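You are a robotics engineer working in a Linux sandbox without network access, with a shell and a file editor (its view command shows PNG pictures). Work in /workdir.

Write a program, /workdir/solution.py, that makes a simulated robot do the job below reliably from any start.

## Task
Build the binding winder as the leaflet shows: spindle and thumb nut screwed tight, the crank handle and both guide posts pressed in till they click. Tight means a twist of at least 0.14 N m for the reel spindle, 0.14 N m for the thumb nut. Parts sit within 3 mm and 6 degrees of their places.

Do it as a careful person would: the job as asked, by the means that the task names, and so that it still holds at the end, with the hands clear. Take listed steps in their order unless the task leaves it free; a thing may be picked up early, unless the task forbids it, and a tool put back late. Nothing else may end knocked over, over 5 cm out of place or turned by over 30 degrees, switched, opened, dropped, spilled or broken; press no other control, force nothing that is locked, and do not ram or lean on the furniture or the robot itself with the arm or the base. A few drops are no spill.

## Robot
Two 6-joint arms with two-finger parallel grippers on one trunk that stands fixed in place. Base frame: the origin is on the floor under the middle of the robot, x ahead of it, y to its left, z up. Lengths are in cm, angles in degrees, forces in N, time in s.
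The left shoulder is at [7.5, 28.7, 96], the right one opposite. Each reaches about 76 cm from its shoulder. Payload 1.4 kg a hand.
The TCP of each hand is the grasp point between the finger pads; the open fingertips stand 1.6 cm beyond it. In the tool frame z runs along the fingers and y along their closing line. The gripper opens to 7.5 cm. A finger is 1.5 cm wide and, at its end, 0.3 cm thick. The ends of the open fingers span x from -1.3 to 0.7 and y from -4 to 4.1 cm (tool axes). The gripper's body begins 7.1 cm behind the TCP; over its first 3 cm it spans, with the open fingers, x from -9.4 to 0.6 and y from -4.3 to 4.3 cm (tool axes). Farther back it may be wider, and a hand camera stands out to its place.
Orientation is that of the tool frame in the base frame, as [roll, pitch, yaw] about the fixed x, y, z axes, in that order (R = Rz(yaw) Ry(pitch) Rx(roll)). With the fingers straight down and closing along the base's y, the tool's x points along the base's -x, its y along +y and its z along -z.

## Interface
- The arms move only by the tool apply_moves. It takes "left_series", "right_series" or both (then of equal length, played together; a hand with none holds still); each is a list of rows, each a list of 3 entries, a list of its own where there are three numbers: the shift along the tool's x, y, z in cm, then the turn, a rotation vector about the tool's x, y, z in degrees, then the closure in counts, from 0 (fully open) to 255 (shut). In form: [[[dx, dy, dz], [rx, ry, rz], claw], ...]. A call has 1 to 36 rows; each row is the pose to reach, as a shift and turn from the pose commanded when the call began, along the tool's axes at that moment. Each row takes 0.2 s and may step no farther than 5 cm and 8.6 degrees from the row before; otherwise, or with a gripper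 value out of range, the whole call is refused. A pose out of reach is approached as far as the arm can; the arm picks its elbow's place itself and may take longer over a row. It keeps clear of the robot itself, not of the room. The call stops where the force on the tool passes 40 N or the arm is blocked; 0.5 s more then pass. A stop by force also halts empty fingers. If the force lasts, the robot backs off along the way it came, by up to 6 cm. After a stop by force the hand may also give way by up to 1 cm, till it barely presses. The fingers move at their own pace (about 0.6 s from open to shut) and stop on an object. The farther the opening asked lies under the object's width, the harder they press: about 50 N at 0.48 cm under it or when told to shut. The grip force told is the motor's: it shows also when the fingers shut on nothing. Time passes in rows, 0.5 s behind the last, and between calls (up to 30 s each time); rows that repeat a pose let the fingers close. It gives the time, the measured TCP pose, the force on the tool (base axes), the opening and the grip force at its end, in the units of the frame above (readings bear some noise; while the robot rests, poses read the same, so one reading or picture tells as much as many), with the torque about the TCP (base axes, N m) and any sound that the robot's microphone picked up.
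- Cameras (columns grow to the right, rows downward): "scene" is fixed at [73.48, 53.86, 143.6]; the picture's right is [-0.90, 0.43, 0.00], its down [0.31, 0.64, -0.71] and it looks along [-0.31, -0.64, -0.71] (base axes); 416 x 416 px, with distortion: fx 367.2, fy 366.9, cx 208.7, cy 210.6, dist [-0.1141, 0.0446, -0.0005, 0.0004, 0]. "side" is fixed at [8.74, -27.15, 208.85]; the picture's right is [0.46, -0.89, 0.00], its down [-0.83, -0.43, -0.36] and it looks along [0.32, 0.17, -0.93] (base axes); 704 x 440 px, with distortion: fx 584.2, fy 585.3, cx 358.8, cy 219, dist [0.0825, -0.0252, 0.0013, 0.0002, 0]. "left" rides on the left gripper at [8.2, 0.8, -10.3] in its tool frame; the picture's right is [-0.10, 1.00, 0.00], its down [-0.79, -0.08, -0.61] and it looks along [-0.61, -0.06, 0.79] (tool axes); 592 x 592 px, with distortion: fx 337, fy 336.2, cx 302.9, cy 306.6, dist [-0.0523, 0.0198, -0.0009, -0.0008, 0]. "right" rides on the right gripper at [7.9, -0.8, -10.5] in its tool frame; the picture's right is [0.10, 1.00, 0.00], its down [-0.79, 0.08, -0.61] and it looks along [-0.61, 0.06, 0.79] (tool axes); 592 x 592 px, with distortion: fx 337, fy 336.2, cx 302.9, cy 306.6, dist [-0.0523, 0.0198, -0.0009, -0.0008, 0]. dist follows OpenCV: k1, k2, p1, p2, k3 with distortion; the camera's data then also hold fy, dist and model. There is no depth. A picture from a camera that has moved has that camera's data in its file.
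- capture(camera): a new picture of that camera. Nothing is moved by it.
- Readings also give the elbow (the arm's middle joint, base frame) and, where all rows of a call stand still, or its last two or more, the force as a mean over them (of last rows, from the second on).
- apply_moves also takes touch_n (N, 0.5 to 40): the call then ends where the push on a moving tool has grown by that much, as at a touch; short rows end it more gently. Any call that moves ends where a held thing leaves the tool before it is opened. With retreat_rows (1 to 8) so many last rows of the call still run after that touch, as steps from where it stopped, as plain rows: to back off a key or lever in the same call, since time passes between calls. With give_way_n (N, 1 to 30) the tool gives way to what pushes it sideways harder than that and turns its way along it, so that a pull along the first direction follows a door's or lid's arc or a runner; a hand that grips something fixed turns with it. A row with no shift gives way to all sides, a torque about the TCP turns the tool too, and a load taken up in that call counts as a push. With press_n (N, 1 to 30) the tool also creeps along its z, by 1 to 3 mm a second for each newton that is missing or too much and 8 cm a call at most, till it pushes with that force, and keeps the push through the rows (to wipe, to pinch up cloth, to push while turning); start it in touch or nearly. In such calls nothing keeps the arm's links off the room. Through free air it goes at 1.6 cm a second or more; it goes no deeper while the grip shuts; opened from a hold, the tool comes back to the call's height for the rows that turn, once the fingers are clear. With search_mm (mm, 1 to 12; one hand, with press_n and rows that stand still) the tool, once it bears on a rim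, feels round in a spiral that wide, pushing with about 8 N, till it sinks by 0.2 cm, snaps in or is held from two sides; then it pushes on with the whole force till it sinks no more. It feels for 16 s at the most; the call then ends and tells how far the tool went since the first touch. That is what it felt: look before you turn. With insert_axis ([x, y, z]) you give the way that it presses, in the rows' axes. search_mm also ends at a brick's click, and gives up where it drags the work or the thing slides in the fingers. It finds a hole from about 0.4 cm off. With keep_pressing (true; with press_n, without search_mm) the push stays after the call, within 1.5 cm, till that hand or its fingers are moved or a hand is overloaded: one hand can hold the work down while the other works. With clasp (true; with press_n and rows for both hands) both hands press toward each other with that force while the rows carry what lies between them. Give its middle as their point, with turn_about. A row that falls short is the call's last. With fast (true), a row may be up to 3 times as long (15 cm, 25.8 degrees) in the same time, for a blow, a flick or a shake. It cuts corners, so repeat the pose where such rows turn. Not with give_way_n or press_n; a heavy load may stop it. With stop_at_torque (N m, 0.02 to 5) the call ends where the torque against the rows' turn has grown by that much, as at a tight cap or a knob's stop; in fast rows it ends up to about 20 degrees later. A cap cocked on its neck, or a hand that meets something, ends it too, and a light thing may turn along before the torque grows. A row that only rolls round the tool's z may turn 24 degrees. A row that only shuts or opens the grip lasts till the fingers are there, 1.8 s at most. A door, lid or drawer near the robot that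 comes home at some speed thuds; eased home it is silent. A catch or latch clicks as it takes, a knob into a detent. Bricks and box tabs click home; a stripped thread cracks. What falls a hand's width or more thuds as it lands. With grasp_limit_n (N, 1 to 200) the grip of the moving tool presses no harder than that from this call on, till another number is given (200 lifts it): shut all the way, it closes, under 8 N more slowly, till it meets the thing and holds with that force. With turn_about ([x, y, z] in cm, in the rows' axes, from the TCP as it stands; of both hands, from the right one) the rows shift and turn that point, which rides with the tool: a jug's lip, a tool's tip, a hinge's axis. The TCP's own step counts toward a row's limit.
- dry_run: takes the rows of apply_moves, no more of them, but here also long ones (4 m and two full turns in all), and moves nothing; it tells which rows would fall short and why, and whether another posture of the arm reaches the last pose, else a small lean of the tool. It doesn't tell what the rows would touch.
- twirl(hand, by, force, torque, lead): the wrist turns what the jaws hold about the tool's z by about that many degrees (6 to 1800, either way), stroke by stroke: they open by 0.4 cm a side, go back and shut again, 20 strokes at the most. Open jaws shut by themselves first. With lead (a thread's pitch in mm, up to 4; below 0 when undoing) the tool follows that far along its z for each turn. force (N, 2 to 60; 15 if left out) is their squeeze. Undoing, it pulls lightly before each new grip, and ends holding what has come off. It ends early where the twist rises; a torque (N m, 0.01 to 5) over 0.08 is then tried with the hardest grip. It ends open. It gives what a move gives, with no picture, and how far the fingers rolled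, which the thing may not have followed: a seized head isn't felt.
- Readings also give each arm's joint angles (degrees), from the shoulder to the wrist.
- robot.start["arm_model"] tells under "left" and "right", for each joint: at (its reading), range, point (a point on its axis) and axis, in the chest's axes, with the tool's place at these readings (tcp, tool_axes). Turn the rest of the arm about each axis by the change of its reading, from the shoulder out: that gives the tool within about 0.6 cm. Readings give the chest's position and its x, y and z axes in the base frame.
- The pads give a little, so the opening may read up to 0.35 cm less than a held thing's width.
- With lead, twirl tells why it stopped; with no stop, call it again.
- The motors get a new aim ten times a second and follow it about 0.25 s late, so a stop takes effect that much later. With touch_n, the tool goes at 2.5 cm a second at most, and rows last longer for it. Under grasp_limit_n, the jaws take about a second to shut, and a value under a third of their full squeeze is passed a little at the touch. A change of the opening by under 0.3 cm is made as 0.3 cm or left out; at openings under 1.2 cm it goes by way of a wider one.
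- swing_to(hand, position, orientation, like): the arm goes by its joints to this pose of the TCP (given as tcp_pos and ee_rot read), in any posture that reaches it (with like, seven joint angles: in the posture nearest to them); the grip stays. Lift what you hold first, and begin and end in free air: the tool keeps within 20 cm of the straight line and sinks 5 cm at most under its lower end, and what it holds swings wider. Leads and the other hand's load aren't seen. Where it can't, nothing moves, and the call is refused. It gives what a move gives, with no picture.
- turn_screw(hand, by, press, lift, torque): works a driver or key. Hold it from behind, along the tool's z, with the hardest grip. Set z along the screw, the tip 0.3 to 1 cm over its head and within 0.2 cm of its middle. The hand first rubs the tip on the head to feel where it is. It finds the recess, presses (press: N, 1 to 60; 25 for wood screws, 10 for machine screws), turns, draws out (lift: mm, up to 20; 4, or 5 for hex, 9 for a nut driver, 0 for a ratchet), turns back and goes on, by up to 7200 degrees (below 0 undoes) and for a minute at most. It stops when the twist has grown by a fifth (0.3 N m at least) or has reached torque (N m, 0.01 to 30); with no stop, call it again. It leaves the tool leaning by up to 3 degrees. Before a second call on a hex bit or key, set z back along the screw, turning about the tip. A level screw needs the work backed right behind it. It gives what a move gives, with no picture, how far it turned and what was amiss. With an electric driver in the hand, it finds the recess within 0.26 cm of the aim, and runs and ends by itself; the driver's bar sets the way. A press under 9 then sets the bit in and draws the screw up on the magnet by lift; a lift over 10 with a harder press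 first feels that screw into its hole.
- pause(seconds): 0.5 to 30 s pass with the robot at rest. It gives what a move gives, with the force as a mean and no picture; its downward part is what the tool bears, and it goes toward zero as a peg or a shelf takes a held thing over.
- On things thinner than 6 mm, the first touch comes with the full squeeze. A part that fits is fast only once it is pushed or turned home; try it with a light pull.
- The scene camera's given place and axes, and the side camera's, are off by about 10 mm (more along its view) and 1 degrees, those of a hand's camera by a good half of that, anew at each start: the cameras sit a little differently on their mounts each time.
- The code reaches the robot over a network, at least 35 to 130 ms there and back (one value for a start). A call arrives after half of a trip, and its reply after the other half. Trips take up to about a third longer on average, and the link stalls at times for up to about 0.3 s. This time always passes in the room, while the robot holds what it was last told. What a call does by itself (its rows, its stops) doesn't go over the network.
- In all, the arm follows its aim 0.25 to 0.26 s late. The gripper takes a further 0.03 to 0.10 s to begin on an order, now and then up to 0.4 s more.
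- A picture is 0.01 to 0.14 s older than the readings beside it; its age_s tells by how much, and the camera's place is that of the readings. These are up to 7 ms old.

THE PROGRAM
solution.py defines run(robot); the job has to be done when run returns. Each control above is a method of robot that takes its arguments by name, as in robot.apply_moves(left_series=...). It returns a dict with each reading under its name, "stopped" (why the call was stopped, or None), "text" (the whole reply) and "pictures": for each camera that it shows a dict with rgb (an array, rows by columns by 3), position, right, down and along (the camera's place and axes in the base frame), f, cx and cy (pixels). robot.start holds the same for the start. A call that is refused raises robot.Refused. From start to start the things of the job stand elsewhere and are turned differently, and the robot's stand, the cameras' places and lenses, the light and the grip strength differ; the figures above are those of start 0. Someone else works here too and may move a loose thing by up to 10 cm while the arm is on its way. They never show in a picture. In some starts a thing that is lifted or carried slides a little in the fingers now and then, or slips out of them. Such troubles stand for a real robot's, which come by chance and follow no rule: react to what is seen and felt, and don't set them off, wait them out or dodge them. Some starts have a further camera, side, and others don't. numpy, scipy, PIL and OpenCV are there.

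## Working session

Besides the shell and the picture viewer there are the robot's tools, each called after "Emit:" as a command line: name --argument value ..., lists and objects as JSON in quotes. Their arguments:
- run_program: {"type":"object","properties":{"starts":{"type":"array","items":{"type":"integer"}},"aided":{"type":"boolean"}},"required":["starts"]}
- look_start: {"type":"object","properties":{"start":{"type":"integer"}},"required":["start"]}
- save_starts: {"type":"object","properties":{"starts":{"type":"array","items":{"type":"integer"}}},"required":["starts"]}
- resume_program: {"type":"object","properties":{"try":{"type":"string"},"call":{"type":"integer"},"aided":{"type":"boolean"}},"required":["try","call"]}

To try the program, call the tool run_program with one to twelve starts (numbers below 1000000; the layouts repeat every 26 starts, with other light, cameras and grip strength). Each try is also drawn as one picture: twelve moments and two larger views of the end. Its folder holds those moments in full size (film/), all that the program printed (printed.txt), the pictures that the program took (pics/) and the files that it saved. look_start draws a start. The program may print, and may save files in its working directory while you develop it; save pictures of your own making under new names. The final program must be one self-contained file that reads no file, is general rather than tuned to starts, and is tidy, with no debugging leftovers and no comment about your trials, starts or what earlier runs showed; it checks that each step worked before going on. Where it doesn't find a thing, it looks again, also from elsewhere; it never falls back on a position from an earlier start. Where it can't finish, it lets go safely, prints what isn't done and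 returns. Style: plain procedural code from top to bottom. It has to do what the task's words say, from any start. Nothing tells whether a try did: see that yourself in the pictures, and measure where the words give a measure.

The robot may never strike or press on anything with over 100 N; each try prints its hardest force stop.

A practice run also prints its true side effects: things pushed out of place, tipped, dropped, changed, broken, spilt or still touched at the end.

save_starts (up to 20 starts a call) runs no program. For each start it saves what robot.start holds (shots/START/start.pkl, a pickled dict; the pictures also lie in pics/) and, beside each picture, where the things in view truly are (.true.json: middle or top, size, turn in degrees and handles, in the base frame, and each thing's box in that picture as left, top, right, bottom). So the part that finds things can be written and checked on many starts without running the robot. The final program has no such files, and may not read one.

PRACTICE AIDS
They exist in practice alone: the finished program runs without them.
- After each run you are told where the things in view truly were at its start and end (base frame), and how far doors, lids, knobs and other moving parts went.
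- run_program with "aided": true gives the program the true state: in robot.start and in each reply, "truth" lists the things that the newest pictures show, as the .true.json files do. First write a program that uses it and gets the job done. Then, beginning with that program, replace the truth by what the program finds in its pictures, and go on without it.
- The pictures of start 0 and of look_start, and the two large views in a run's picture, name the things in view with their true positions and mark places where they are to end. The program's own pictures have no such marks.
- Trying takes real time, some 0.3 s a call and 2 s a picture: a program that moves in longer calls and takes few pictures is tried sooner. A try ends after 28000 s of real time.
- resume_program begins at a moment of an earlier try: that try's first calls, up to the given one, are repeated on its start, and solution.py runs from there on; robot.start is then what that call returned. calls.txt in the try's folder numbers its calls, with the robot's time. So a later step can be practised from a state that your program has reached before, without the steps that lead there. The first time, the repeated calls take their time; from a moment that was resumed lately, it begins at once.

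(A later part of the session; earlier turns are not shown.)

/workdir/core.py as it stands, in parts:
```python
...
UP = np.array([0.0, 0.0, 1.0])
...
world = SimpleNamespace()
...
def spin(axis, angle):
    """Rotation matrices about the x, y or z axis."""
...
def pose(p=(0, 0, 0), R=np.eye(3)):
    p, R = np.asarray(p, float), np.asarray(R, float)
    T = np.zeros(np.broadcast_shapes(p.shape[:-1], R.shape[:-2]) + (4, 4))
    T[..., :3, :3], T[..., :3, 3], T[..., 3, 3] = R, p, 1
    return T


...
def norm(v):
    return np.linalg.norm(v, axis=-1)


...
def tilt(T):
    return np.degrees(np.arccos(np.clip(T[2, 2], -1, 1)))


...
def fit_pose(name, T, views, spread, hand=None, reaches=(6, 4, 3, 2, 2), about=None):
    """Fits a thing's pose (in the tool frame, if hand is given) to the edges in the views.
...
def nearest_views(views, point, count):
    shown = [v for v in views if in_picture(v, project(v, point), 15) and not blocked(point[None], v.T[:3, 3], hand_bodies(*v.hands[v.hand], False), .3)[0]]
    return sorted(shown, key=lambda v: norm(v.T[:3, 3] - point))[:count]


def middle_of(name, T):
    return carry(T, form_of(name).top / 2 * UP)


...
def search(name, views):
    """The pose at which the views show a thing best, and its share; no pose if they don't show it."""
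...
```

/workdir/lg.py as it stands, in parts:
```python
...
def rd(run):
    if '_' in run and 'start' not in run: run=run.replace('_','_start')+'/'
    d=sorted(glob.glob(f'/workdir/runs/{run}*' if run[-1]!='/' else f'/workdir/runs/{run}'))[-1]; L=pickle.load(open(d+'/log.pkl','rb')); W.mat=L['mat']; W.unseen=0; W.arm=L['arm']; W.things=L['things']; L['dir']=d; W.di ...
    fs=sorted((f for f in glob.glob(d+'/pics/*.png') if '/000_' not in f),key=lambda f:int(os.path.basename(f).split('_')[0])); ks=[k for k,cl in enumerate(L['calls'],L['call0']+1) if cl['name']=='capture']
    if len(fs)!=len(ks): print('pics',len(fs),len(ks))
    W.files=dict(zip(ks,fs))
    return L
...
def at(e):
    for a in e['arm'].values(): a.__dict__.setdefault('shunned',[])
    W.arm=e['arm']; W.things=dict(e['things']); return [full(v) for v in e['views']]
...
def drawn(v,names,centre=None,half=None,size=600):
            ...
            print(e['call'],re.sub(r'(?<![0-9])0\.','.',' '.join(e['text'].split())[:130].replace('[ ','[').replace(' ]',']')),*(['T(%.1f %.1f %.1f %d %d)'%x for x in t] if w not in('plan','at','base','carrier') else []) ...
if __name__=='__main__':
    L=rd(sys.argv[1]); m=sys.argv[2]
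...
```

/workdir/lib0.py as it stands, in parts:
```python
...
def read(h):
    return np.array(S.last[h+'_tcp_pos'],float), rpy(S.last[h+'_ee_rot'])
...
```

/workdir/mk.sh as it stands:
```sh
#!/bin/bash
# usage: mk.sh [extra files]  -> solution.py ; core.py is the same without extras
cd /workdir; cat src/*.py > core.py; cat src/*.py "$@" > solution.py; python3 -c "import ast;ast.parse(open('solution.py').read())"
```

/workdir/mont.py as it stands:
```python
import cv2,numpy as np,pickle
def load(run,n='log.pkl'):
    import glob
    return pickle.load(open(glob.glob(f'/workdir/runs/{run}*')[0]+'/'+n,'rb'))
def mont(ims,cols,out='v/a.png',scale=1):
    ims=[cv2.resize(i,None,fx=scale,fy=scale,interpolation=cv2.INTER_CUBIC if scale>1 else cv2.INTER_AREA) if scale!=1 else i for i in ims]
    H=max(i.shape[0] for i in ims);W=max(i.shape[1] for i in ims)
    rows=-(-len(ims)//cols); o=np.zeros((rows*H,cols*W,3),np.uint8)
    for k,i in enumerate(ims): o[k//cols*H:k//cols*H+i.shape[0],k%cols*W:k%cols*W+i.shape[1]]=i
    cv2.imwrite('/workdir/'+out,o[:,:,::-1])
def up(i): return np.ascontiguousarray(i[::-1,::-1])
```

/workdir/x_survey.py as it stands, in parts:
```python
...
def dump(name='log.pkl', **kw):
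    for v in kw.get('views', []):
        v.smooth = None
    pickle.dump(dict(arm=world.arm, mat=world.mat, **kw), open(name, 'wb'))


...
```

Emit:
run_program --starts '[0,1,2,3,5,6,7,8,10,11,12,13]' --aided true

```text
start 0: the program ran to its end; ended at 418 s after 164 calls; force stops 0; side effects: none; picture: runs/053_start0/film.png
truly, at the start (base frame, cm): spacer ring middle [41.7, 9.8, 74.7], turned 157.0 degrees; teal reel flange middle [59.2, 19.8, 75.1], turned 157.0 degrees; pink binding roll middle [38.8, -3.5, 77.2], turned -11.0 degrees; cream reel flange middle [56.2, -33.5, 75.5], turned -90.0 degrees; reel spindle middle [68.9, -13.8, 75.5], turned 94.0 degrees; thumb nut middle [48.7, -21.5, 75.0], turned -66.0 degrees; crank handle middle [58.6, -24.5, 75.1], turned -58.0 degrees; guide post middle [43.2, -22.3, 80.3], turned -90.0 degrees; guide post middle [43.2, -26.5, 80.3], turned -90.0 degrees; post block middle [43.2, -26.5, 75.2], turned -90.0 degrees; blue class mat middle [53.2, -3.0, 74.1], turned -90.0 degrees; winder base middle [56.7, -3.0, 76.3], turned -90.0 degrees
truly, at the end (base frame, cm): spacer ring middle [41.7, 9.8, 74.7], turned 157.0 degrees; teal reel flange middle [59.2, 20.1, 75.1], turned 157.0 degrees; pink binding roll middle [38.5, -3.5, 77.2], turned -10.0 degrees; cream reel flange middle [56.2, -33.5, 75.5], turned -90.0 degrees; reel spindle middle [68.9, -13.8, 75.5], turned 94.0 degrees; thumb nut middle [48.7, -21.5, 75.0], turned -66.0 degrees; crank handle middle [58.6, -24.5, 75.1], turned -58.0 degrees; guide post middle [41.5, -7.8, 75.0], turned 174.0 degrees; guide post middle [55.7, 11.7, 75.0], turned 102.0 degrees; post block middle [43.3, -26.6, 75.2], turned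 -90.0 degrees

start 1: the program ran to its end; ended at 441 s after 166 calls; force stops 0; side effects: none; picture: runs/053_start1/film.png
truly, at the start (base frame, cm): spacer ring middle [34.4, 23.0, 74.7], turned 103.0 degrees; teal reel flange middle [58.9, 27.2, 75.1], turned -105.0 degrees; pink binding roll middle [34.3, 13.1, 77.2], turned -12.0 degrees; cream reel flange middle [47.9, -29.4, 75.5], turned -174.0 degrees; reel spindle middle [65.9, 1.6, 75.3], turned 22.0 degrees; thumb nut middle [55.9, -14.6, 75.0], turned -11.0 degrees; crank handle middle [30.9, -32.1, 75.1], turned -88.0 degrees; guide post middle [38.2, -17.3, 80.3], turned -90.0 degrees; guide post middle [38.2, -21.5, 80.3], turned -90.0 degrees; blue class mat middle [48.2, 2.0, 74.1], turned -90.0 degrees; winder base middle [51.7, 2.0, 76.3], turned -90.0 degrees; post block middle [38.2, -21.5, 75.2], turned -90.0 degrees
truly, at the end (base frame, cm): spacer ring middle [34.4, 23.0, 74.7], turned 103.0 degrees; teal reel flange middle [58.9, 27.2, 75.1], turned -105.0 degrees; pink binding roll middle [34.3, 13.1, 77.2], turned -12.0 degrees; cream reel flange middle [47.9, -29.4, 75.5], turned -174.0 degrees; reel spindle middle [65.9, 1.6, 75.3], turned 22.0 degrees; thumb nut middle [55.9, -14.6, 75.0], turned -11.0 degrees; crank handle middle [30.9, -32.1, 75.1], turned -88.0 degrees; guide post middle [41.7, -19.1, 75.0], turned -175.0 degrees; guide post middle [53.0, 8.1, 82.5], turned -41.0 degrees; post block middle [38.2, -21.5, 75.2], turned -90.0 degrees

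start 2: the program ran to its end; ended at 441 s after 168 calls; force stops 0; side effects: none; picture: runs/053_start2/film.png
truly, at the start (base frame, cm): spacer ring middle [43.2, 27.2, 74.7], turned -109.0 degrees; teal reel flange middle [60.7, 32.2, 75.1], turned 62.0 degrees; pink binding roll middle [44.5, 4.2, 77.2], turned 160.0 degrees; cream reel flange middle [63.8, -23.9, 75.5], turned -110.0 degrees; reel spindle middle [42.0, -18.5, 75.5], turned -65.0 degrees; thumb nut middle [72.0, -10.6, 75.0], turned -109.0 degrees; crank handle middle [47.8, -25.8, 75.1], turned 162.0 degrees; guide post middle [48.2, -12.3, 80.3], turned -90.0 degrees; guide post middle [48.2, -16.5, 80.3], turned -90.0 degrees; post block middle [48.2, -16.5, 75.2], turned -90.0 degrees; blue class mat middle [58.2, 7.0, 74.1], turned -90.0 degrees; winder base middle [61.7, 7.0, 76.3], turned -90.0 degrees
truly, at the end (base frame, cm): spacer ring middle [43.2, 27.2, 74.7], turned -109.0 degrees; teal reel flange middle [60.7, 32.2, 75.1], turned 62.0 degrees; pink binding roll middle [44.5, 4.2, 77.2], turned 160.0 degrees; cream reel flange middle [63.8, -23.9, 75.5], turned -110.0 degrees; reel spindle middle [42.0, -18.5, 75.5], turned -65.0 degrees; thumb nut middle [72.0, -10.6, 75.0], turned -109.0 degrees; crank handle middle [47.8, -25.8, 75.1], turned 162.0 degrees; guide post middle [63.0, 6.6, 77.8], turned -89.0 degrees; guide post middle [72.9, 15.1, 76.2], turned -91.0 degrees

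start 3: the program ran to its end; ended at 447 s after 167 calls; force stops 0; side effects: none; picture: runs/053_start3/film.png
truly, at the start (base frame, cm): spacer ring middle [35.5, 32.1, 74.7], turned 69.0 degrees; teal reel flange middle [56.4, 33.4, 75.1], turned -95.0 degrees; pink binding roll middle [44.4, 6.1, 77.2], turned 74.0 degrees; cream reel flange middle [56.2, -23.5, 75.5], turned -90.0 degrees; reel spindle middle [68.0, -5.4, 75.5], turned -21.0 degrees; thumb nut middle [37.8, -27.3, 75.0], turned -121.0 degrees; crank handle middle [33.3, -11.8, 74.8], turned -140.0 degrees; guide post middle [43.2, -12.3, 80.3], turned -90.0 degrees; guide post middle [43.2, -16.5, 80.3], turned -90.0 degrees; blue class mat middle [53.2, 7.0, 74.1], turned -90.0 degrees; winder base middle [56.7, 7.0, 76.3], turned -90.0 degrees; post block middle [43.2, -16.5, 75.2], turned -90.0 degrees
truly, at the end (base frame, cm): spacer ring middle [35.5, 32.1, 74.7], turned 69.0 degrees; teal reel flange middle [56.4, 33.4, 75.1], turned -95.0 degrees; pink binding roll middle [43.8, 6.6, 77.2], turned 78.0 degrees; cream reel flange middle [56.2, -23.5, 75.5], turned -90.0 degrees; reel spindle middle [68.0, -5.4, 75.5], turned -21.0 degrees; thumb nut middle [37.8, -27.3, 75.0], turned -121.0 degrees; crank handle middle [33.3, -11.8, 74.8], turned -140.0 degrees; guide post middle [59.9, 21.1, 77.3], turned 68.0 degrees; guide post middle [46.4, 2.5, 75.0], turned -28.0 degrees

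start 5: the program ran to its end; ended at 455 s after 164 calls; force stops 0; side effects: none; picture: runs/053_start5/film.png
truly, at the start (base frame, cm): spacer ring middle [29.3, 3.8, 74.7], turned 177.0 degrees; teal reel flange middle [52.9, 28.3, 75.1], turned -131.0 degrees; pink binding roll middle [32.2, 24.0, 77.2], turned -44.0 degrees; cream reel flange middle [44.0, -33.6, 75.5], turned 162.0 degrees; reel spindle middle [56.9, -26.0, 75.5], turned -58.0 degrees; thumb nut middle [25.0, -19.1, 75.0], turned -108.0 degrees; crank handle middle [58.2, -19.5, 75.1], turned -49.0 degrees; guide post middle [33.2, -22.3, 80.3], turned -90.0 degrees; guide post middle [33.2, -26.5, 80.3], turned -90.0 degrees; post block middle [33.2, -26.5, 75.2], turned -90.0 degrees; blue class mat middle [43.2, -3.0, 74.1], turned -90.0 degrees; winder base middle [46.7, -3.0, 76.3], turned -90.0 degrees
truly, at the end (base frame, cm): spacer ring middle [29.3, 3.8, 74.7], turned 177.0 degrees; teal reel flange middle [52.9, 28.3, 75.1], turned -131.0 degrees; pink binding roll middle [32.2, 24.0, 77.2], turned -44.0 degrees; cream reel flange middle [44.0, -33.6, 75.5], turned 162.0 degrees; reel spindle middle [56.9, -26.0, 75.5], turned -58.0 degrees; thumb nut middle [25.0, -19.1, 75.0], turned -108.0 degrees; crank handle middle [58.2, -19.5, 75.1], turned -49.0 degrees; guide post middle [49.3, 12.4, 76.9], turned 22.0 degrees; guide post middle [34.6, -7.0, 75.0], turned -152.0 degrees; post block middle [33.5, -26.5, 75.2], turned -91.0 degrees

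start 6: the program ran to its end; ended at 444 s after 167 calls; force stops 0; side effects: none; picture: runs/053_start6/film.png
truly, at the start (base frame, cm): spacer ring middle [31.8, 0.8, 74.7], turned 173.0 degrees; teal reel flange middle [55.7, 29.3, 75.1], turned 81.0 degrees; pink binding roll middle [33.0, 15.2, 77.2], turned 54.0 degrees; cream reel flange middle [49.9, -26.6, 75.5], turned 94.0 degrees; reel spindle middle [61.8, -18.1, 75.5], turned 43.0 degrees; thumb nut middle [63.1, 2.0, 75.0], turned -118.0 degrees; crank handle middle [34.5, -21.5, 75.7], turned -153.0 degrees; guide post middle [38.2, -12.3, 80.3], turned -90.0 degrees; guide post middle [38.2, -16.5, 80.3], turned -90.0 degrees; post block middle [38.2, -16.5, 75.2], turned -90.0 degrees; blue class mat middle [48.2, 7.0, 74.1], turned -90.0 degrees; winder base middle [51.7, 7.0, 76.3], turned -90.0 degrees
truly, at the end (base frame, cm): spacer ring middle [31.8, 0.8, 74.7], turned 173.0 degrees; teal reel flange middle [55.7, 29.3, 75.1], turned 81.0 degrees; pink binding roll middle [33.0, 15.2, 77.2], turned 54.0 degrees; cream reel flange middle [49.9, -26.6, 75.5], turned 94.0 degrees; reel spindle middle [61.8, -18.1, 75.5], turned 43.0 degrees; thumb nut middle [63.1, 2.0, 75.0], turned -118.0 degrees; crank handle middle [34.5, -21.6, 75.7], turned -151.0 degrees; guide post middle [50.6, 9.3, 77.8], turned -34.0 degrees; guide post middle [41.0, -0.1, 75.0], turned 3.0 degrees; post block middle [38.2, -16.6, 75.2], turned -90.0 degrees

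start 7: the program ran to its end; ended at 438 s after 166 calls; force stops 0; side effects: none; picture: runs/053_start7/film.png
truly, at the start (base frame, cm): spacer ring middle [42.3, 19.4, 74.7], turned -127.0 degrees; teal reel flange middle [59.5, 30.3, 75.1], turned -151.0 degrees; pink binding roll middle [43.4, 35.8, 77.2], turned 53.0 degrees; cream reel flange middle [54.7, -22.5, 75.5], turned -109.0 degrees; reel spindle middle [43.9, 0.6, 75.5], turned 169.0 degrees; thumb nut middle [60.2, -11.0, 75.0], turned 24.0 degrees; crank handle middle [36.3, -27.1, 75.1], turned 165.0 degrees; guide post middle [43.2, -12.3, 80.3], turned -90.0 degrees; guide post middle [43.2, -16.5, 80.3], turned -90.0 degrees; blue class mat middle [53.2, 7.0, 74.1], turned -90.0 degrees; winder base middle [56.7, 7.0, 76.3], turned -90.0 degrees; post block middle [43.2, -16.5, 75.2], turned -90.0 degrees
truly, at the end (base frame, cm): spacer ring middle [42.3, 19.4, 74.7], turned -127.0 degrees; teal reel flange middle [59.5, 30.3, 75.1], turned -151.0 degrees; pink binding roll middle [43.4, 35.8, 77.2], turned 53.0 degrees; cream reel flange middle [54.7, -22.5, 75.5], turned -109.0 degrees; reel spindle middle [44.2, 0.4, 75.5], turned -152.0 degrees; thumb nut middle [60.2, -11.0, 75.0], turned 24.0 degrees; crank handle middle [36.3, -27.1, 75.1], turned 165.0 degrees; guide post middle [68.3, 15.6, 76.1], turned 107.0 degrees; guide post middle [39.5, -8.0, 75.0], turned 72.0 degrees; post block middle [43.2, -16.5, 75.2], turned -90.0 degrees

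start 8: the program ran to its end; ended at 443 s after 168 calls; force stops 0; side effects: none; picture: runs/053_start8/film.png
truly, at the start (base frame, cm): spacer ring middle [42.3, -2.1, 74.7], turned -3.0 degrees; teal reel flange middle [63.9, 23.5, 75.1], turned 19.0 degrees; pink binding roll middle [42.8, 12.1, 77.2], turned 139.0 degrees; cream reel flange middle [60.1, -31.9, 75.5], turned 95.0 degrees; reel spindle middle [51.4, -17.3, 75.5], turned 17.0 degrees; thumb nut middle [66.7, -7.5, 75.0], turned 93.0 degrees; crank handle middle [48.7, -26.0, 75.1], turned 153.0 degrees; guide post middle [43.2, -17.3, 80.3], turned -90.0 degrees; guide post middle [43.2, -21.5, 80.3], turned -90.0 degrees; post block middle [43.2, -21.5, 75.2], turned -90.0 degrees; blue class mat middle [53.2, 2.0, 74.1], turned -90.0 degrees; winder base middle [56.7, 2.0, 76.3], turned -90.0 degrees
truly, at the end (base frame, cm): spacer ring middle [42.3, -2.1, 74.7], turned -3.0 degrees; teal reel flange middle [63.9, 23.5, 75.1], turned 19.0 degrees; pink binding roll middle [42.8, 12.1, 77.2], turned 139.0 degrees; cream reel flange middle [60.1, -31.9, 75.5], turned 95.0 degrees; reel spindle middle [51.4, -17.3, 75.5], turned 17.0 degrees; thumb nut middle [66.7, -7.5, 75.0], turned 93.0 degrees; crank handle middle [48.7, -26.0, 75.1], turned 153.0 degrees; guide post middle [60.9, 6.0, 82.5], turned -67.0 degrees; guide post middle [47.6, -4.1, 75.0], turned -8.0 degrees; post block middle [43.2, -21.4, 75.2], turned -90.0 degrees

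start 10: the program ran to its end; ended at 427 s after 168 calls; force stops 0; side effects: none; picture: runs/053_start10/film.png
truly, at the start (base frame, cm): spacer ring middle [45.4, -12.3, 74.7], turned -165.0 degrees; teal reel flange middle [45.0, -0.7, 75.1], turned 34.0 degrees; pink binding roll middle [50.8, 25.4, 77.2], turned -17.0 degrees; cream reel flange middle [61.2, -33.5, 75.5], turned -90.0 degrees; reel spindle middle [72.8, -27.6, 75.4], turned -53.0 degrees; thumb nut middle [50.8, -39.9, 75.0], turned 147.0 degrees; crank handle middle [43.3, -17.5, 75.1], turned 180.0 degrees; guide post middle [48.2, -22.3, 80.3], turned -90.0 degrees; guide post middle [48.2, -26.5, 80.3], turned -90.0 degrees; blue class mat middle [58.2, -3.0, 74.1], turned -90.0 degrees; post block middle [48.2, -26.5, 75.2], turned -90.0 degrees; winder base middle [61.7, -3.0, 76.3], turned -90.0 degrees
truly, at the end (base frame, cm): spacer ring middle [45.4, -12.3, 74.7], turned -165.0 degrees; teal reel flange middle [45.0, -0.7, 75.1], turned 34.0 degrees; pink binding roll middle [50.8, 25.4, 77.2], turned -17.0 degrees; cream reel flange middle [61.2, -33.5, 75.5], turned -90.0 degrees; reel spindle middle [72.8, -27.6, 75.4], turned -53.0 degrees; thumb nut middle [50.8, -39.9, 75.0], turned 147.0 degrees; crank handle middle [43.3, -17.5, 75.1], turned 180.0 degrees; guide post middle [66.0, 3.4, 82.5], turned -64.0 degrees; guide post middle [51.8, -19.9, 75.0], turned 10.0 degrees; post block middle [48.3, -26.5, 75.2], turned -90.0 degrees

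start 11: the program ran to its end; ended at 421 s after 164 calls; force stops 0; side effects: none; picture: runs/053_start11/film.png
truly, at the start (base frame, cm): spacer ring middle [33.3, -4.8, 74.7], turned 90.0 degrees; teal reel flange middle [53.5, 13.0, 75.1], turned -170.0 degrees; pink binding roll middle [42.3, 21.5, 77.2], turned -93.0 degrees; cream reel flange middle [51.2, -38.5, 75.5], turned -90.0 degrees; reel spindle middle [37.0, 0.2, 75.5], turned -165.0 degrees; thumb nut middle [40.6, -17.6, 75.0], turned 80.0 degrees; crank handle middle [44.1, -25.6, 75.1], turned -161.0 degrees; guide post middle [38.2, -27.3, 80.3], turned -90.0 degrees; guide post middle [38.2, -31.5, 80.3], turned -90.0 degrees; post block middle [38.2, -31.5, 75.2], turned -90.0 degrees; blue class mat middle [48.2, -8.0, 74.1], turned -90.0 degrees; winder base middle [51.7, -8.0, 76.3], turned -90.0 degrees
truly, at the end (base frame, cm): spacer ring middle [33.3, -4.8, 74.7], turned 90.0 degrees; teal reel flange middle [53.5, 13.0, 75.1], turned -170.0 degrees; pink binding roll middle [42.3, 21.5, 77.2], turned -93.0 degrees; cream reel flange middle [51.2, -38.5, 75.5], turned -90.0 degrees; reel spindle middle [37.0, 0.2, 75.5], turned -165.0 degrees; thumb nut middle [40.6, -17.6, 75.0], turned 80.0 degrees; crank handle middle [44.1, -25.6, 75.1], turned -161.0 degrees; guide post middle [41.3, -1.9, 75.0], turned -35.0 degrees; guide post middle [66.4, -7.7, 75.0], turned -33.0 degrees; post block middle [38.3, -31.5, 75.2], turned -91.0 degrees

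start 12: the program ran to its end; ended at 426 s after 163 calls; force stops 0; side effects: none; picture: runs/053_start12/film.png
truly, at the start (base frame, cm): spacer ring middle [37.7, 26.3, 74.7], turned -137.0 degrees; teal reel flange middle [53.4, 28.9, 75.1], turned 120.0 degrees; pink binding roll middle [29.6, 0.9, 77.2], turned -78.0 degrees; cream reel flange middle [48.1, -37.2, 75.5], turned -116.0 degrees; reel spindle middle [59.4, -4.4, 75.5], turned -5.0 degrees; thumb nut middle [27.0, -19.8, 75.0], turned -50.0 degrees; crank handle middle [36.0, -42.7, 74.8], turned -45.0 degrees; guide post middle [33.2, -22.3, 80.3], turned -90.0 degrees; guide post middle [33.2, -26.5, 80.3], turned -90.0 degrees; post block middle [33.2, -26.5, 75.2], turned -90.0 degrees; blue class mat middle [43.2, -3.0, 74.1], turned -90.0 degrees; winder base middle [46.7, -3.0, 76.3], turned -90.0 degrees
truly, at the end (base frame, cm): spacer ring middle [37.7, 26.3, 74.7], turned -137.0 degrees; teal reel flange middle [53.4, 28.9, 75.1], turned 120.0 degrees; pink binding roll middle [29.6, 0.9, 77.2], turned -78.0 degrees; cream reel flange middle [48.1, -37.2, 75.5], turned -116.0 degrees; reel spindle middle [59.4, -4.4, 75.5], turned -5.0 degrees; thumb nut middle [27.0, -19.8, 75.0], turned -50.0 degrees; crank handle middle [36.0, -42.7, 74.8], turned -45.0 degrees; guide post middle [41.5, 3.6, 77.8], turned -23.0 degrees; guide post middle [52.5, 22.6, 75.0], turned 97.0 degrees; post block middle [33.4, -26.5, 75.2], turned -90.0 degrees

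start 13: the program ran to its end; ended at 462 s after 169 calls; force stops 0; side effects: none; picture: runs/053_start13/film.png
truly, at the start (base frame, cm): spacer ring middle [27.9, 28.0, 74.7], turned -148.0 degrees; teal reel flange middle [54.2, 34.5, 75.1], turned -90.0 degrees; pink binding roll middle [33.3, 13.9, 77.2], turned 72.0 degrees; cream reel flange middle [45.5, -12.8, 75.5], turned 12.0 degrees; reel spindle middle [58.3, -17.1, 75.4], turned 42.0 degrees; thumb nut middle [35.1, -25.6, 75.0], turned 45.0 degrees; crank handle middle [30.9, -19.6, 75.1], turned -20.0 degrees; guide post middle [33.2, -7.3, 80.3], turned -90.0 degrees; guide post middle [33.2, -11.5, 80.3], turned -90.0 degrees; post block middle [33.2, -11.5, 75.2], turned -90.0 degrees; blue class mat middle [43.2, 12.0, 74.1], turned -90.0 degrees; winder base middle [46.7, 12.0, 76.3], turned -90.0 degrees
truly, at the end (base frame, cm): spacer ring middle [27.9, 28.0, 74.7], turned -148.0 degrees; teal reel flange middle [54.2, 34.5, 75.1], turned -90.0 degrees; pink binding roll middle [33.3, 13.9, 77.2], turned 72.0 degrees; cream reel flange middle [45.5, -12.8, 75.5], turned 12.0 degrees; reel spindle middle [58.3, -17.1, 75.4], turned 42.0 degrees; thumb nut middle [35.1, -25.6, 75.0], turned 45.0 degrees; crank handle middle [30.9, -19.6, 75.1], turned -20.0 degrees; guide post middle [41.2, 1.9, 77.8], turned 7.0 degrees; guide post middle [50.3, 7.4, 77.8], turned 20.0 degrees; post block middle [33.4, -11.5, 75.2], turned -90.0 degrees
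```

```bash
cd /workdir; cat > t78.py <<'E'
import lg,numpy as np,core as c,sys,time,pickle,glob
from core import *
from mont import mont
from multiprocessing import Pool
def one(st):
    L=lg.rd('053_%d'%st); E=L['log']; out=[]
    allv=lg.at([e for e in E if e['text'].startswith('allover')][0])
    truth=[x for x in [e for e in E if e['text']=='scene'][0]['truth'] if x['name']=='guide post']
    closes=[e for e in E if e['text'].startswith('close')]
    for t,e in zip(truth,closes):
        views=lg.at(e); p=np.array(t['centre']); vs=views+nearest_views(allv,p,4)
        cands=np.array([pose(p+[dx,dy,0],spin(2,yaw)@spin(1,t['tilt']))@pose(-5.46*UP) for yaw in range(0,360,4) for dx in (-.4,0,.4) for dy in (-.4,0,.4)])
        if t['tilt']<3 or t['tilt']>177: cands=cands[:9]
        res=[fit_pose('post1',T,vs,[2,2,2,.3,.3,.2],reaches=(4,3)) for T in cands[4::9]]
        res=sorted(res,key=lambda r:-r[1])[:8]
        F,s=max((fit_pose('post1',T,vs,[2,2,2,.3,.3,.2]) for T,_ in res),key=lambda r:r[1])
        world.things['post1']=F
        ims=[lg.drawn(v,['post1'],p,8,225) for v in (views+vs)[:2]]
        cv2.putText(ims[0],'%d %.2f'%(st,s),(4,14),0,.5,(255,255,0),1)
        out.append((st,t,F,s,ims))
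    return out
if __name__=='__main__':
    R=sum(Pool(6).map(one,[0,1,2,3,5,6,7,8,10,11,12,13]),[])
    for st,t,F,s,_ in R: print(st,t['centre'],t['tilt'],middle_of('post1',F)-t['centre'],'%.0f %.2f'%(tilt(F),s))
    pickle.dump([r[:4] for r in R],open('posts.pkl','wb'))
    mont([i for r in R for i in r[4]],8)
E
nproc; time OMP_NUM_THREADS=1 python3 t78.py
```

```text
2
0 [41.5, -7.8, 75.0] 90 [ 0.07 -0.09  0.14] 90 0.30
0 [55.7, 11.7, 75.0] 90 [-0.09 -0.06 -0.05] 87 0.29
1 [41.7, -19.1, 75.0] 90 [ 0.22  0.25 -0.35] 88 0.34
1 [53.0, 8.1, 82.5] 0 [ 0.41 -0.07 -0.15] 2 0.16
2 [63.0, 6.6, 77.8] 90 [-0.02 -0.14 -0.13] 89 0.58
2 [72.9, 15.1, 76.2] 107 [-0.29  0.02  0.03] 107 0.73
3 [59.9, 21.1, 77.3] 118 [-0.09  0.05 -0.14] 116 0.41
3 [46.4, 2.5, 75.0] 90 [-0.08  0.    0.13] 94 0.34
5 [49.3, 12.4, 76.9] 112 [-0.45  0.15  0.48] 112 0.33
5 [34.6, -7.0, 75.0] 90 [-0.19  0.17  0.17] 91 0.37
6 [50.6, 9.3, 77.8] 90 [-0.03  0.16  0.04] 89 0.25
6 [41.0, -0.1, 75.0] 90 [-0.22 -0.    0.36] 85 0.33
7 [68.3, 15.6, 76.1] 106 [-0.   -0.13 -0.15] 111 0.39
7 [39.5, -8.0, 75.0] 90 [ 0.05 -0.11  0.  ] 90 0.60
8 [60.9, 6.0, 82.5] 0 [-0.04  0.04  0.02] 1 0.26
8 [47.6, -4.1, 75.0] 90 [-0.03  0.07  0.13] 89 0.54
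10 [66.0, 3.4, 82.5] 0 [-0.1   0.09  0.03] 5 0.27
10 [51.8, -19.9, 75.0] 90 [-0.04  0.01  0.04] 90 0.41
11 [41.3, -1.9, 75.0] 90 [ 0.18 -0.07  0.  ] 89 0.72
11 [66.4, -7.7, 75.0] 90 [ 0.09 -0.11 -0.03] 91 0.52
12 [41.5, 3.6, 77.8] 90 [0.02 0.17 0.17] 92 0.34
12 [52.5, 22.6, 75.0] 90 [-0.07  0.27 -0.22] 91 0.45
13 [41.2, 1.9, 77.8] 90 [-0.02  0.09  0.04] 90 0.27
13 [50.3, 7.4, 77.8] 90 [-0.19  0.18  0.04] 91 0.29
real	0m27.617s
user	0m53.044s
sys	0m0.773s
```

View /workdir/v/a.png

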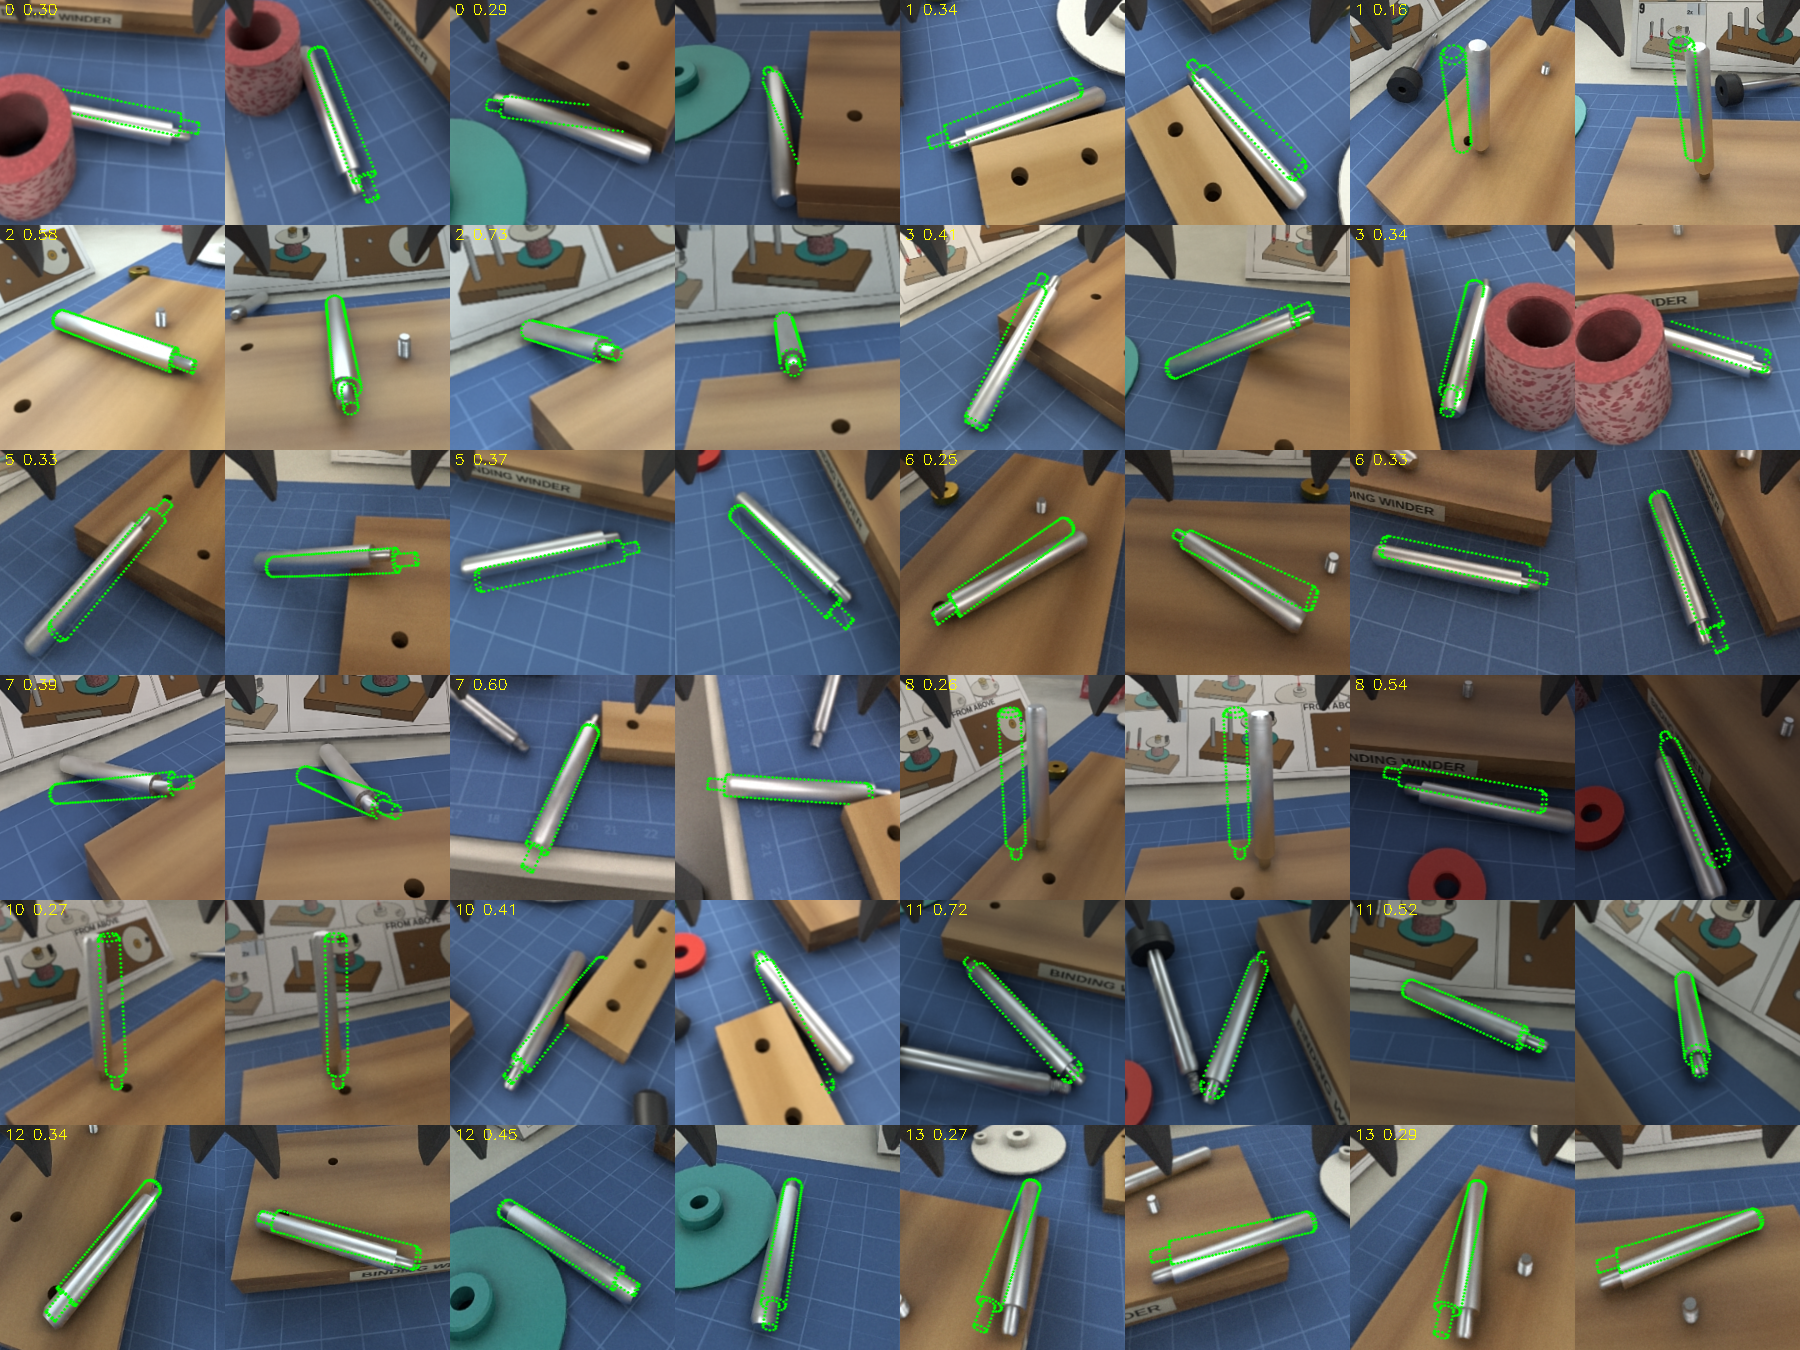

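```bash
cd /workdir; python3 - <<'E'
s=open('t78.py').read()
s=s.replace("p=np.array(t['centre']);","p=np.array(t['centre'])+off;")
s=s.replace("    closes=","    tb=[x for x in [e for e in E if e['text']=='scene'][0]['truth'] if x['name']=='winder base'] or [x for e in E for x in e['truth'] or [] if x['name']=='winder base']\n    off=(world.things['base'][:3,3]-tb[0]['centre'])*[1,1,0]\n    closes=")
s=s.replace("out.append((st,t,F,s,ims))","out.append((st,dict(t,centre=p),F,s,ims))")
open('t78.py','w').write(s)
E
time OMP_NUM_THREADS=1 python3 t78.py
```

```text
0 [40.86 -7.28 75.  ] 90 [-0.03 -0.04  0.  ] 90 0.82
0 [55.06 12.22 75.  ] 90 [-0.    0.   -0.03] 90 0.71
1 [ 41.07 -20.08  75.  ] 90 [-0.19  0.    0.05] 90 0.78
1 [52.37  7.12 82.5 ] 0 [-0.04  0.04  0.04] 0 0.91
2 [62.87  6.63 77.8 ] 90 [-0.   -0.04 -0.02] 90 0.58
2 [72.77 15.13 76.2 ] 107 [-0.15 -0.01  0.04] 107 0.66
3 [59.26 21.12 77.3 ] 118 [-0.07 -0.04  0.02] 118 0.77
3 [45.76  2.52 75.  ] 90 [-0.02 -0.03  0.  ] 89 0.87
5 [49.65 13.92 76.9 ] 112 [-0.05 -0.01 -0.05] 112 0.71
5 [34.95 -5.48 75.  ] 90 [ 0.03 -0.08 -0.05] 91 0.75
6 [49.95  9.83 77.8 ] 90 [ 0.04 -0.02 -0.04] 90 0.75
6 [40.35  0.43 75.  ] 90 [-0.01 -0.05 -0.03] 91 0.81
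7 [69.66 15.13 76.1 ] 106 [-0.07 -0.08  0.  ] 106 0.81
7 [40.86 -8.47 75.  ] 90 [-0.02 -0.07  0.01] 90 0.76
8 [59.76  4.53 82.5 ] 0 [ 0.02 -0.    0.06] 0 0.84
8 [46.46 -5.57 75.  ] 90 [-0.01 -0.05 -0.07] 90 0.83
10 [66.87  3.92 82.5 ] 0 [-0.03  0.02  0.07] 1 0.84
10 [ 52.67 -19.38  75.  ] 90 [-0.13  0.07  0.06] 90 0.76
11 [41.15 -2.37 75.  ] 90 [ 0.02 -0.03  0.  ] 90 0.78
11 [66.25 -8.17 75.  ] 90 [ 0.01  0.01 -0.04] 90 0.62
12 [41.36  4.12 77.8 ] 90 [ 0.01 -0.05 -0.05] 90 0.83
12 [52.36 23.12 75.  ] 90 [-0.09 -0.02 -0.02] 90 0.75
13 [40.55  1.93 77.8 ] 90 [-0.05  0.02 -0.04] 90 0.81
13 [49.65  7.43 77.8 ] 90 [-0.05  0.02 -0.02] 90 0.77
real	0m25.693s
user	0m49.379s
sys	0m0.716s
```

View /workdir/v/a.png

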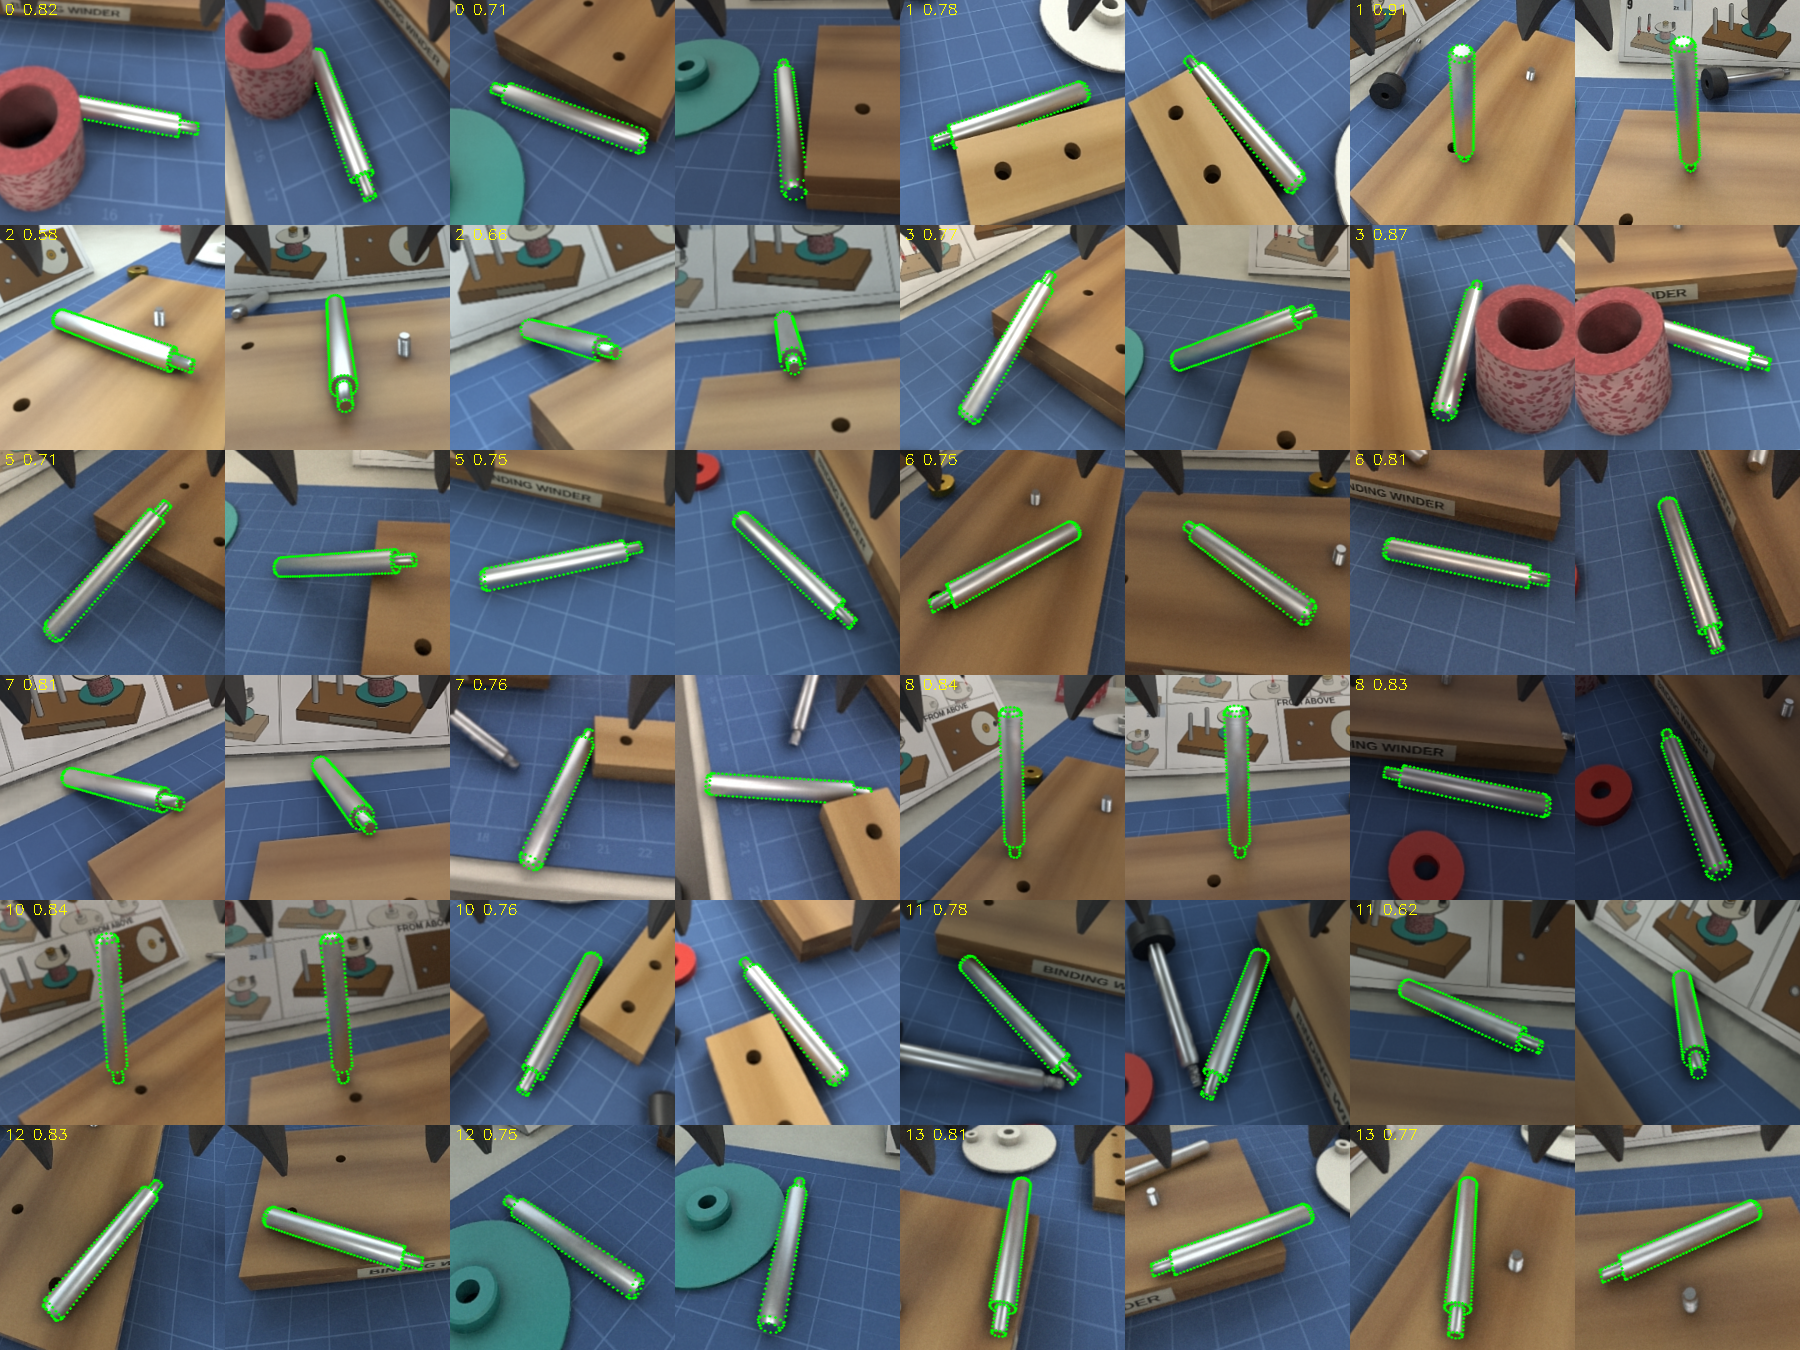

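```bash
cd /workdir; cat > t79.py <<'E'
import lg,numpy as np,core as c,sys,time,pickle,glob
from core import *
from multiprocessing import Pool
R=pickle.load(open('posts.pkl','rb'))
def case(k,kind):
    st,t,F,s=R[k]; L=lg.rd('053_%d'%st); E=L['log']
    if kind=='allover': e=[e for e in E if e['text'].startswith('allover')][0]
    elif kind=='close': e=[e for e in E if e['text'].startswith('close')][k%2]
    else:
        es=[e for e in E if e['text'].startswith('around')]
        pos=[np.array(e['text'].split('[')[1].rstrip(']').split(),float) for e in es]
        mids=[middle_of('post1',R[k-k%2+i][2]) for i in (0,1)]
        straight=sum(norm((pos[i]-mids[i])[:2]) for i in (0,1))<sum(norm((pos[i]-mids[1-i])[:2]) for i in (0,1))
        e=es[k%2 if straight else 1-k%2]
    views=lg.at(e); world.things['post2']=R[k^1][2]
    return views,F
def one(a):
    k,kind=a; views,F=case(k,kind); t=time.time()
    T,s=search('post1',views)
    if T is None: r='none'
    else:
        d=norm(middle_of('post1',T)-middle_of('post1',F)); ax=T[:3,2]@F[:3,2]
        r='ok' if d<.5 and ax>.995 else 'FLIP' if d<1.5 and ax<-.98 else 'near' if d<3 else 'WRONG'
    return '%-5s %.2f %2.0fs'%(r,s,time.time()-t)
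if __name__=='__main__':
    kinds=sys.argv[1:] or ['close','around','allover']
    res=Pool(2).map(one,[(k,kind) for k in range(len(R)) for kind in kinds]); n=len(kinds)
    for k in range(len(R)): print('%2d %2d'%(k,R[k][0]),R[k][1]['centre'],'%3d'%R[k][1]['tilt'],' | '.join(res[k*n:k*n+n]))
    print([sum(r.startswith('ok') for r in res[i::n]) for i in range(n)])
E
./mk.sh x_dbg.py; time OMP_NUM_THREADS=1 python3 t79.py
```

```text
 0  0 [40.86 -7.28 75.  ]  90 none  0.43  2s | WRONG 0.45  4s | none  0.43  8s
 1  0 [55.06 12.22 75.  ]  90 WRONG 0.53  2s | none  0.43  3s | none  0.43  9s
 2  1 [ 41.07 -20.08  75.  ]  90 none  0.43  2s | WRONG 0.53  5s | none  0.43  9s
 3  1 [52.37  7.12 82.5 ]   0 WRONG 0.46  2s | none  0.43  3s | none  0.43  8s
 4  2 [62.87  6.63 77.8 ]  90 none  0.43  2s | ok    0.60  1s | ok    0.58  3s
 5  2 [72.77 15.13 76.2 ] 107 WRONG 0.54  2s | none  0.43  4s | none  0.43  9s
 6  3 [59.26 21.12 77.3 ] 118 WRONG 0.46  2s | none  0.43  3s | none  0.43  9s
 7  3 [45.76  2.52 75.  ]  90 ok    0.83  2s | ok    0.74  3s | ok    0.78  7s
 8  5 [49.65 13.92 76.9 ] 112 none  0.43  3s | none  0.43  4s | none  0.43 10s
 9  5 [34.95 -5.48 75.  ]  90 ok    0.77  1s | none  0.43  4s | FLIP  0.55  9s
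10  6 [49.95  9.83 77.8 ]  90 none  0.43  2s | WRONG 0.55  3s | none  0.43  9s
11  6 [40.35  0.43 75.  ]  90 WRONG 0.81  3s | ok    0.49  5s | none  0.43  8s
12  7 [69.66 15.13 76.1 ] 106 WRONG 0.53  3s | WRONG 0.46  3s | none  0.43  8s
13  7 [40.86 -8.47 75.  ]  90 none  0.43  2s | none  0.43  4s | none  0.43  8s
14  8 [59.76  4.53 82.5 ]   0 none  0.43  2s | none  0.43  4s | none  0.43  8s
15  8 [46.46 -5.57 75.  ]  90 none  0.43  2s | FLIP  0.46  4s | none  0.43  7s
16 10 [66.87  3.92 82.5 ]   0 none  0.43  3s | none  0.43  4s | none  0.43  9s
17 10 [ 52.67 -19.38  75.  ]  90 none  0.43  2s | none  0.43  4s | none  0.43  8s
18 11 [41.15 -2.37 75.  ]  90 none  0.43  2s | none  0.43  4s | none  0.43  8s
19 11 [66.25 -8.17 75.  ]  90 ok    0.77  1s | none  0.43  2s | none  0.43  8s
20 12 [41.36  4.12 77.8 ]  90 none  0.43  1s | none  0.43  4s | none  0.43  7s
21 12 [52.36 23.12 75.  ]  90 ok    0.75  1s | none  0.43  3s | none  0.43  8s
22 13 [40.55  1.93 77.8 ]  90 none  0.43  2s | near  0.46  4s | none  0.43  7s
23 13 [49.65  7.43 77.8 ]  90 WRONG 0.46  2s | none  0.43  3s | none  0.43  7s
[4, 3, 2]
real	2m52.230s
user	5m23.889s
sys	0m7.203s
```

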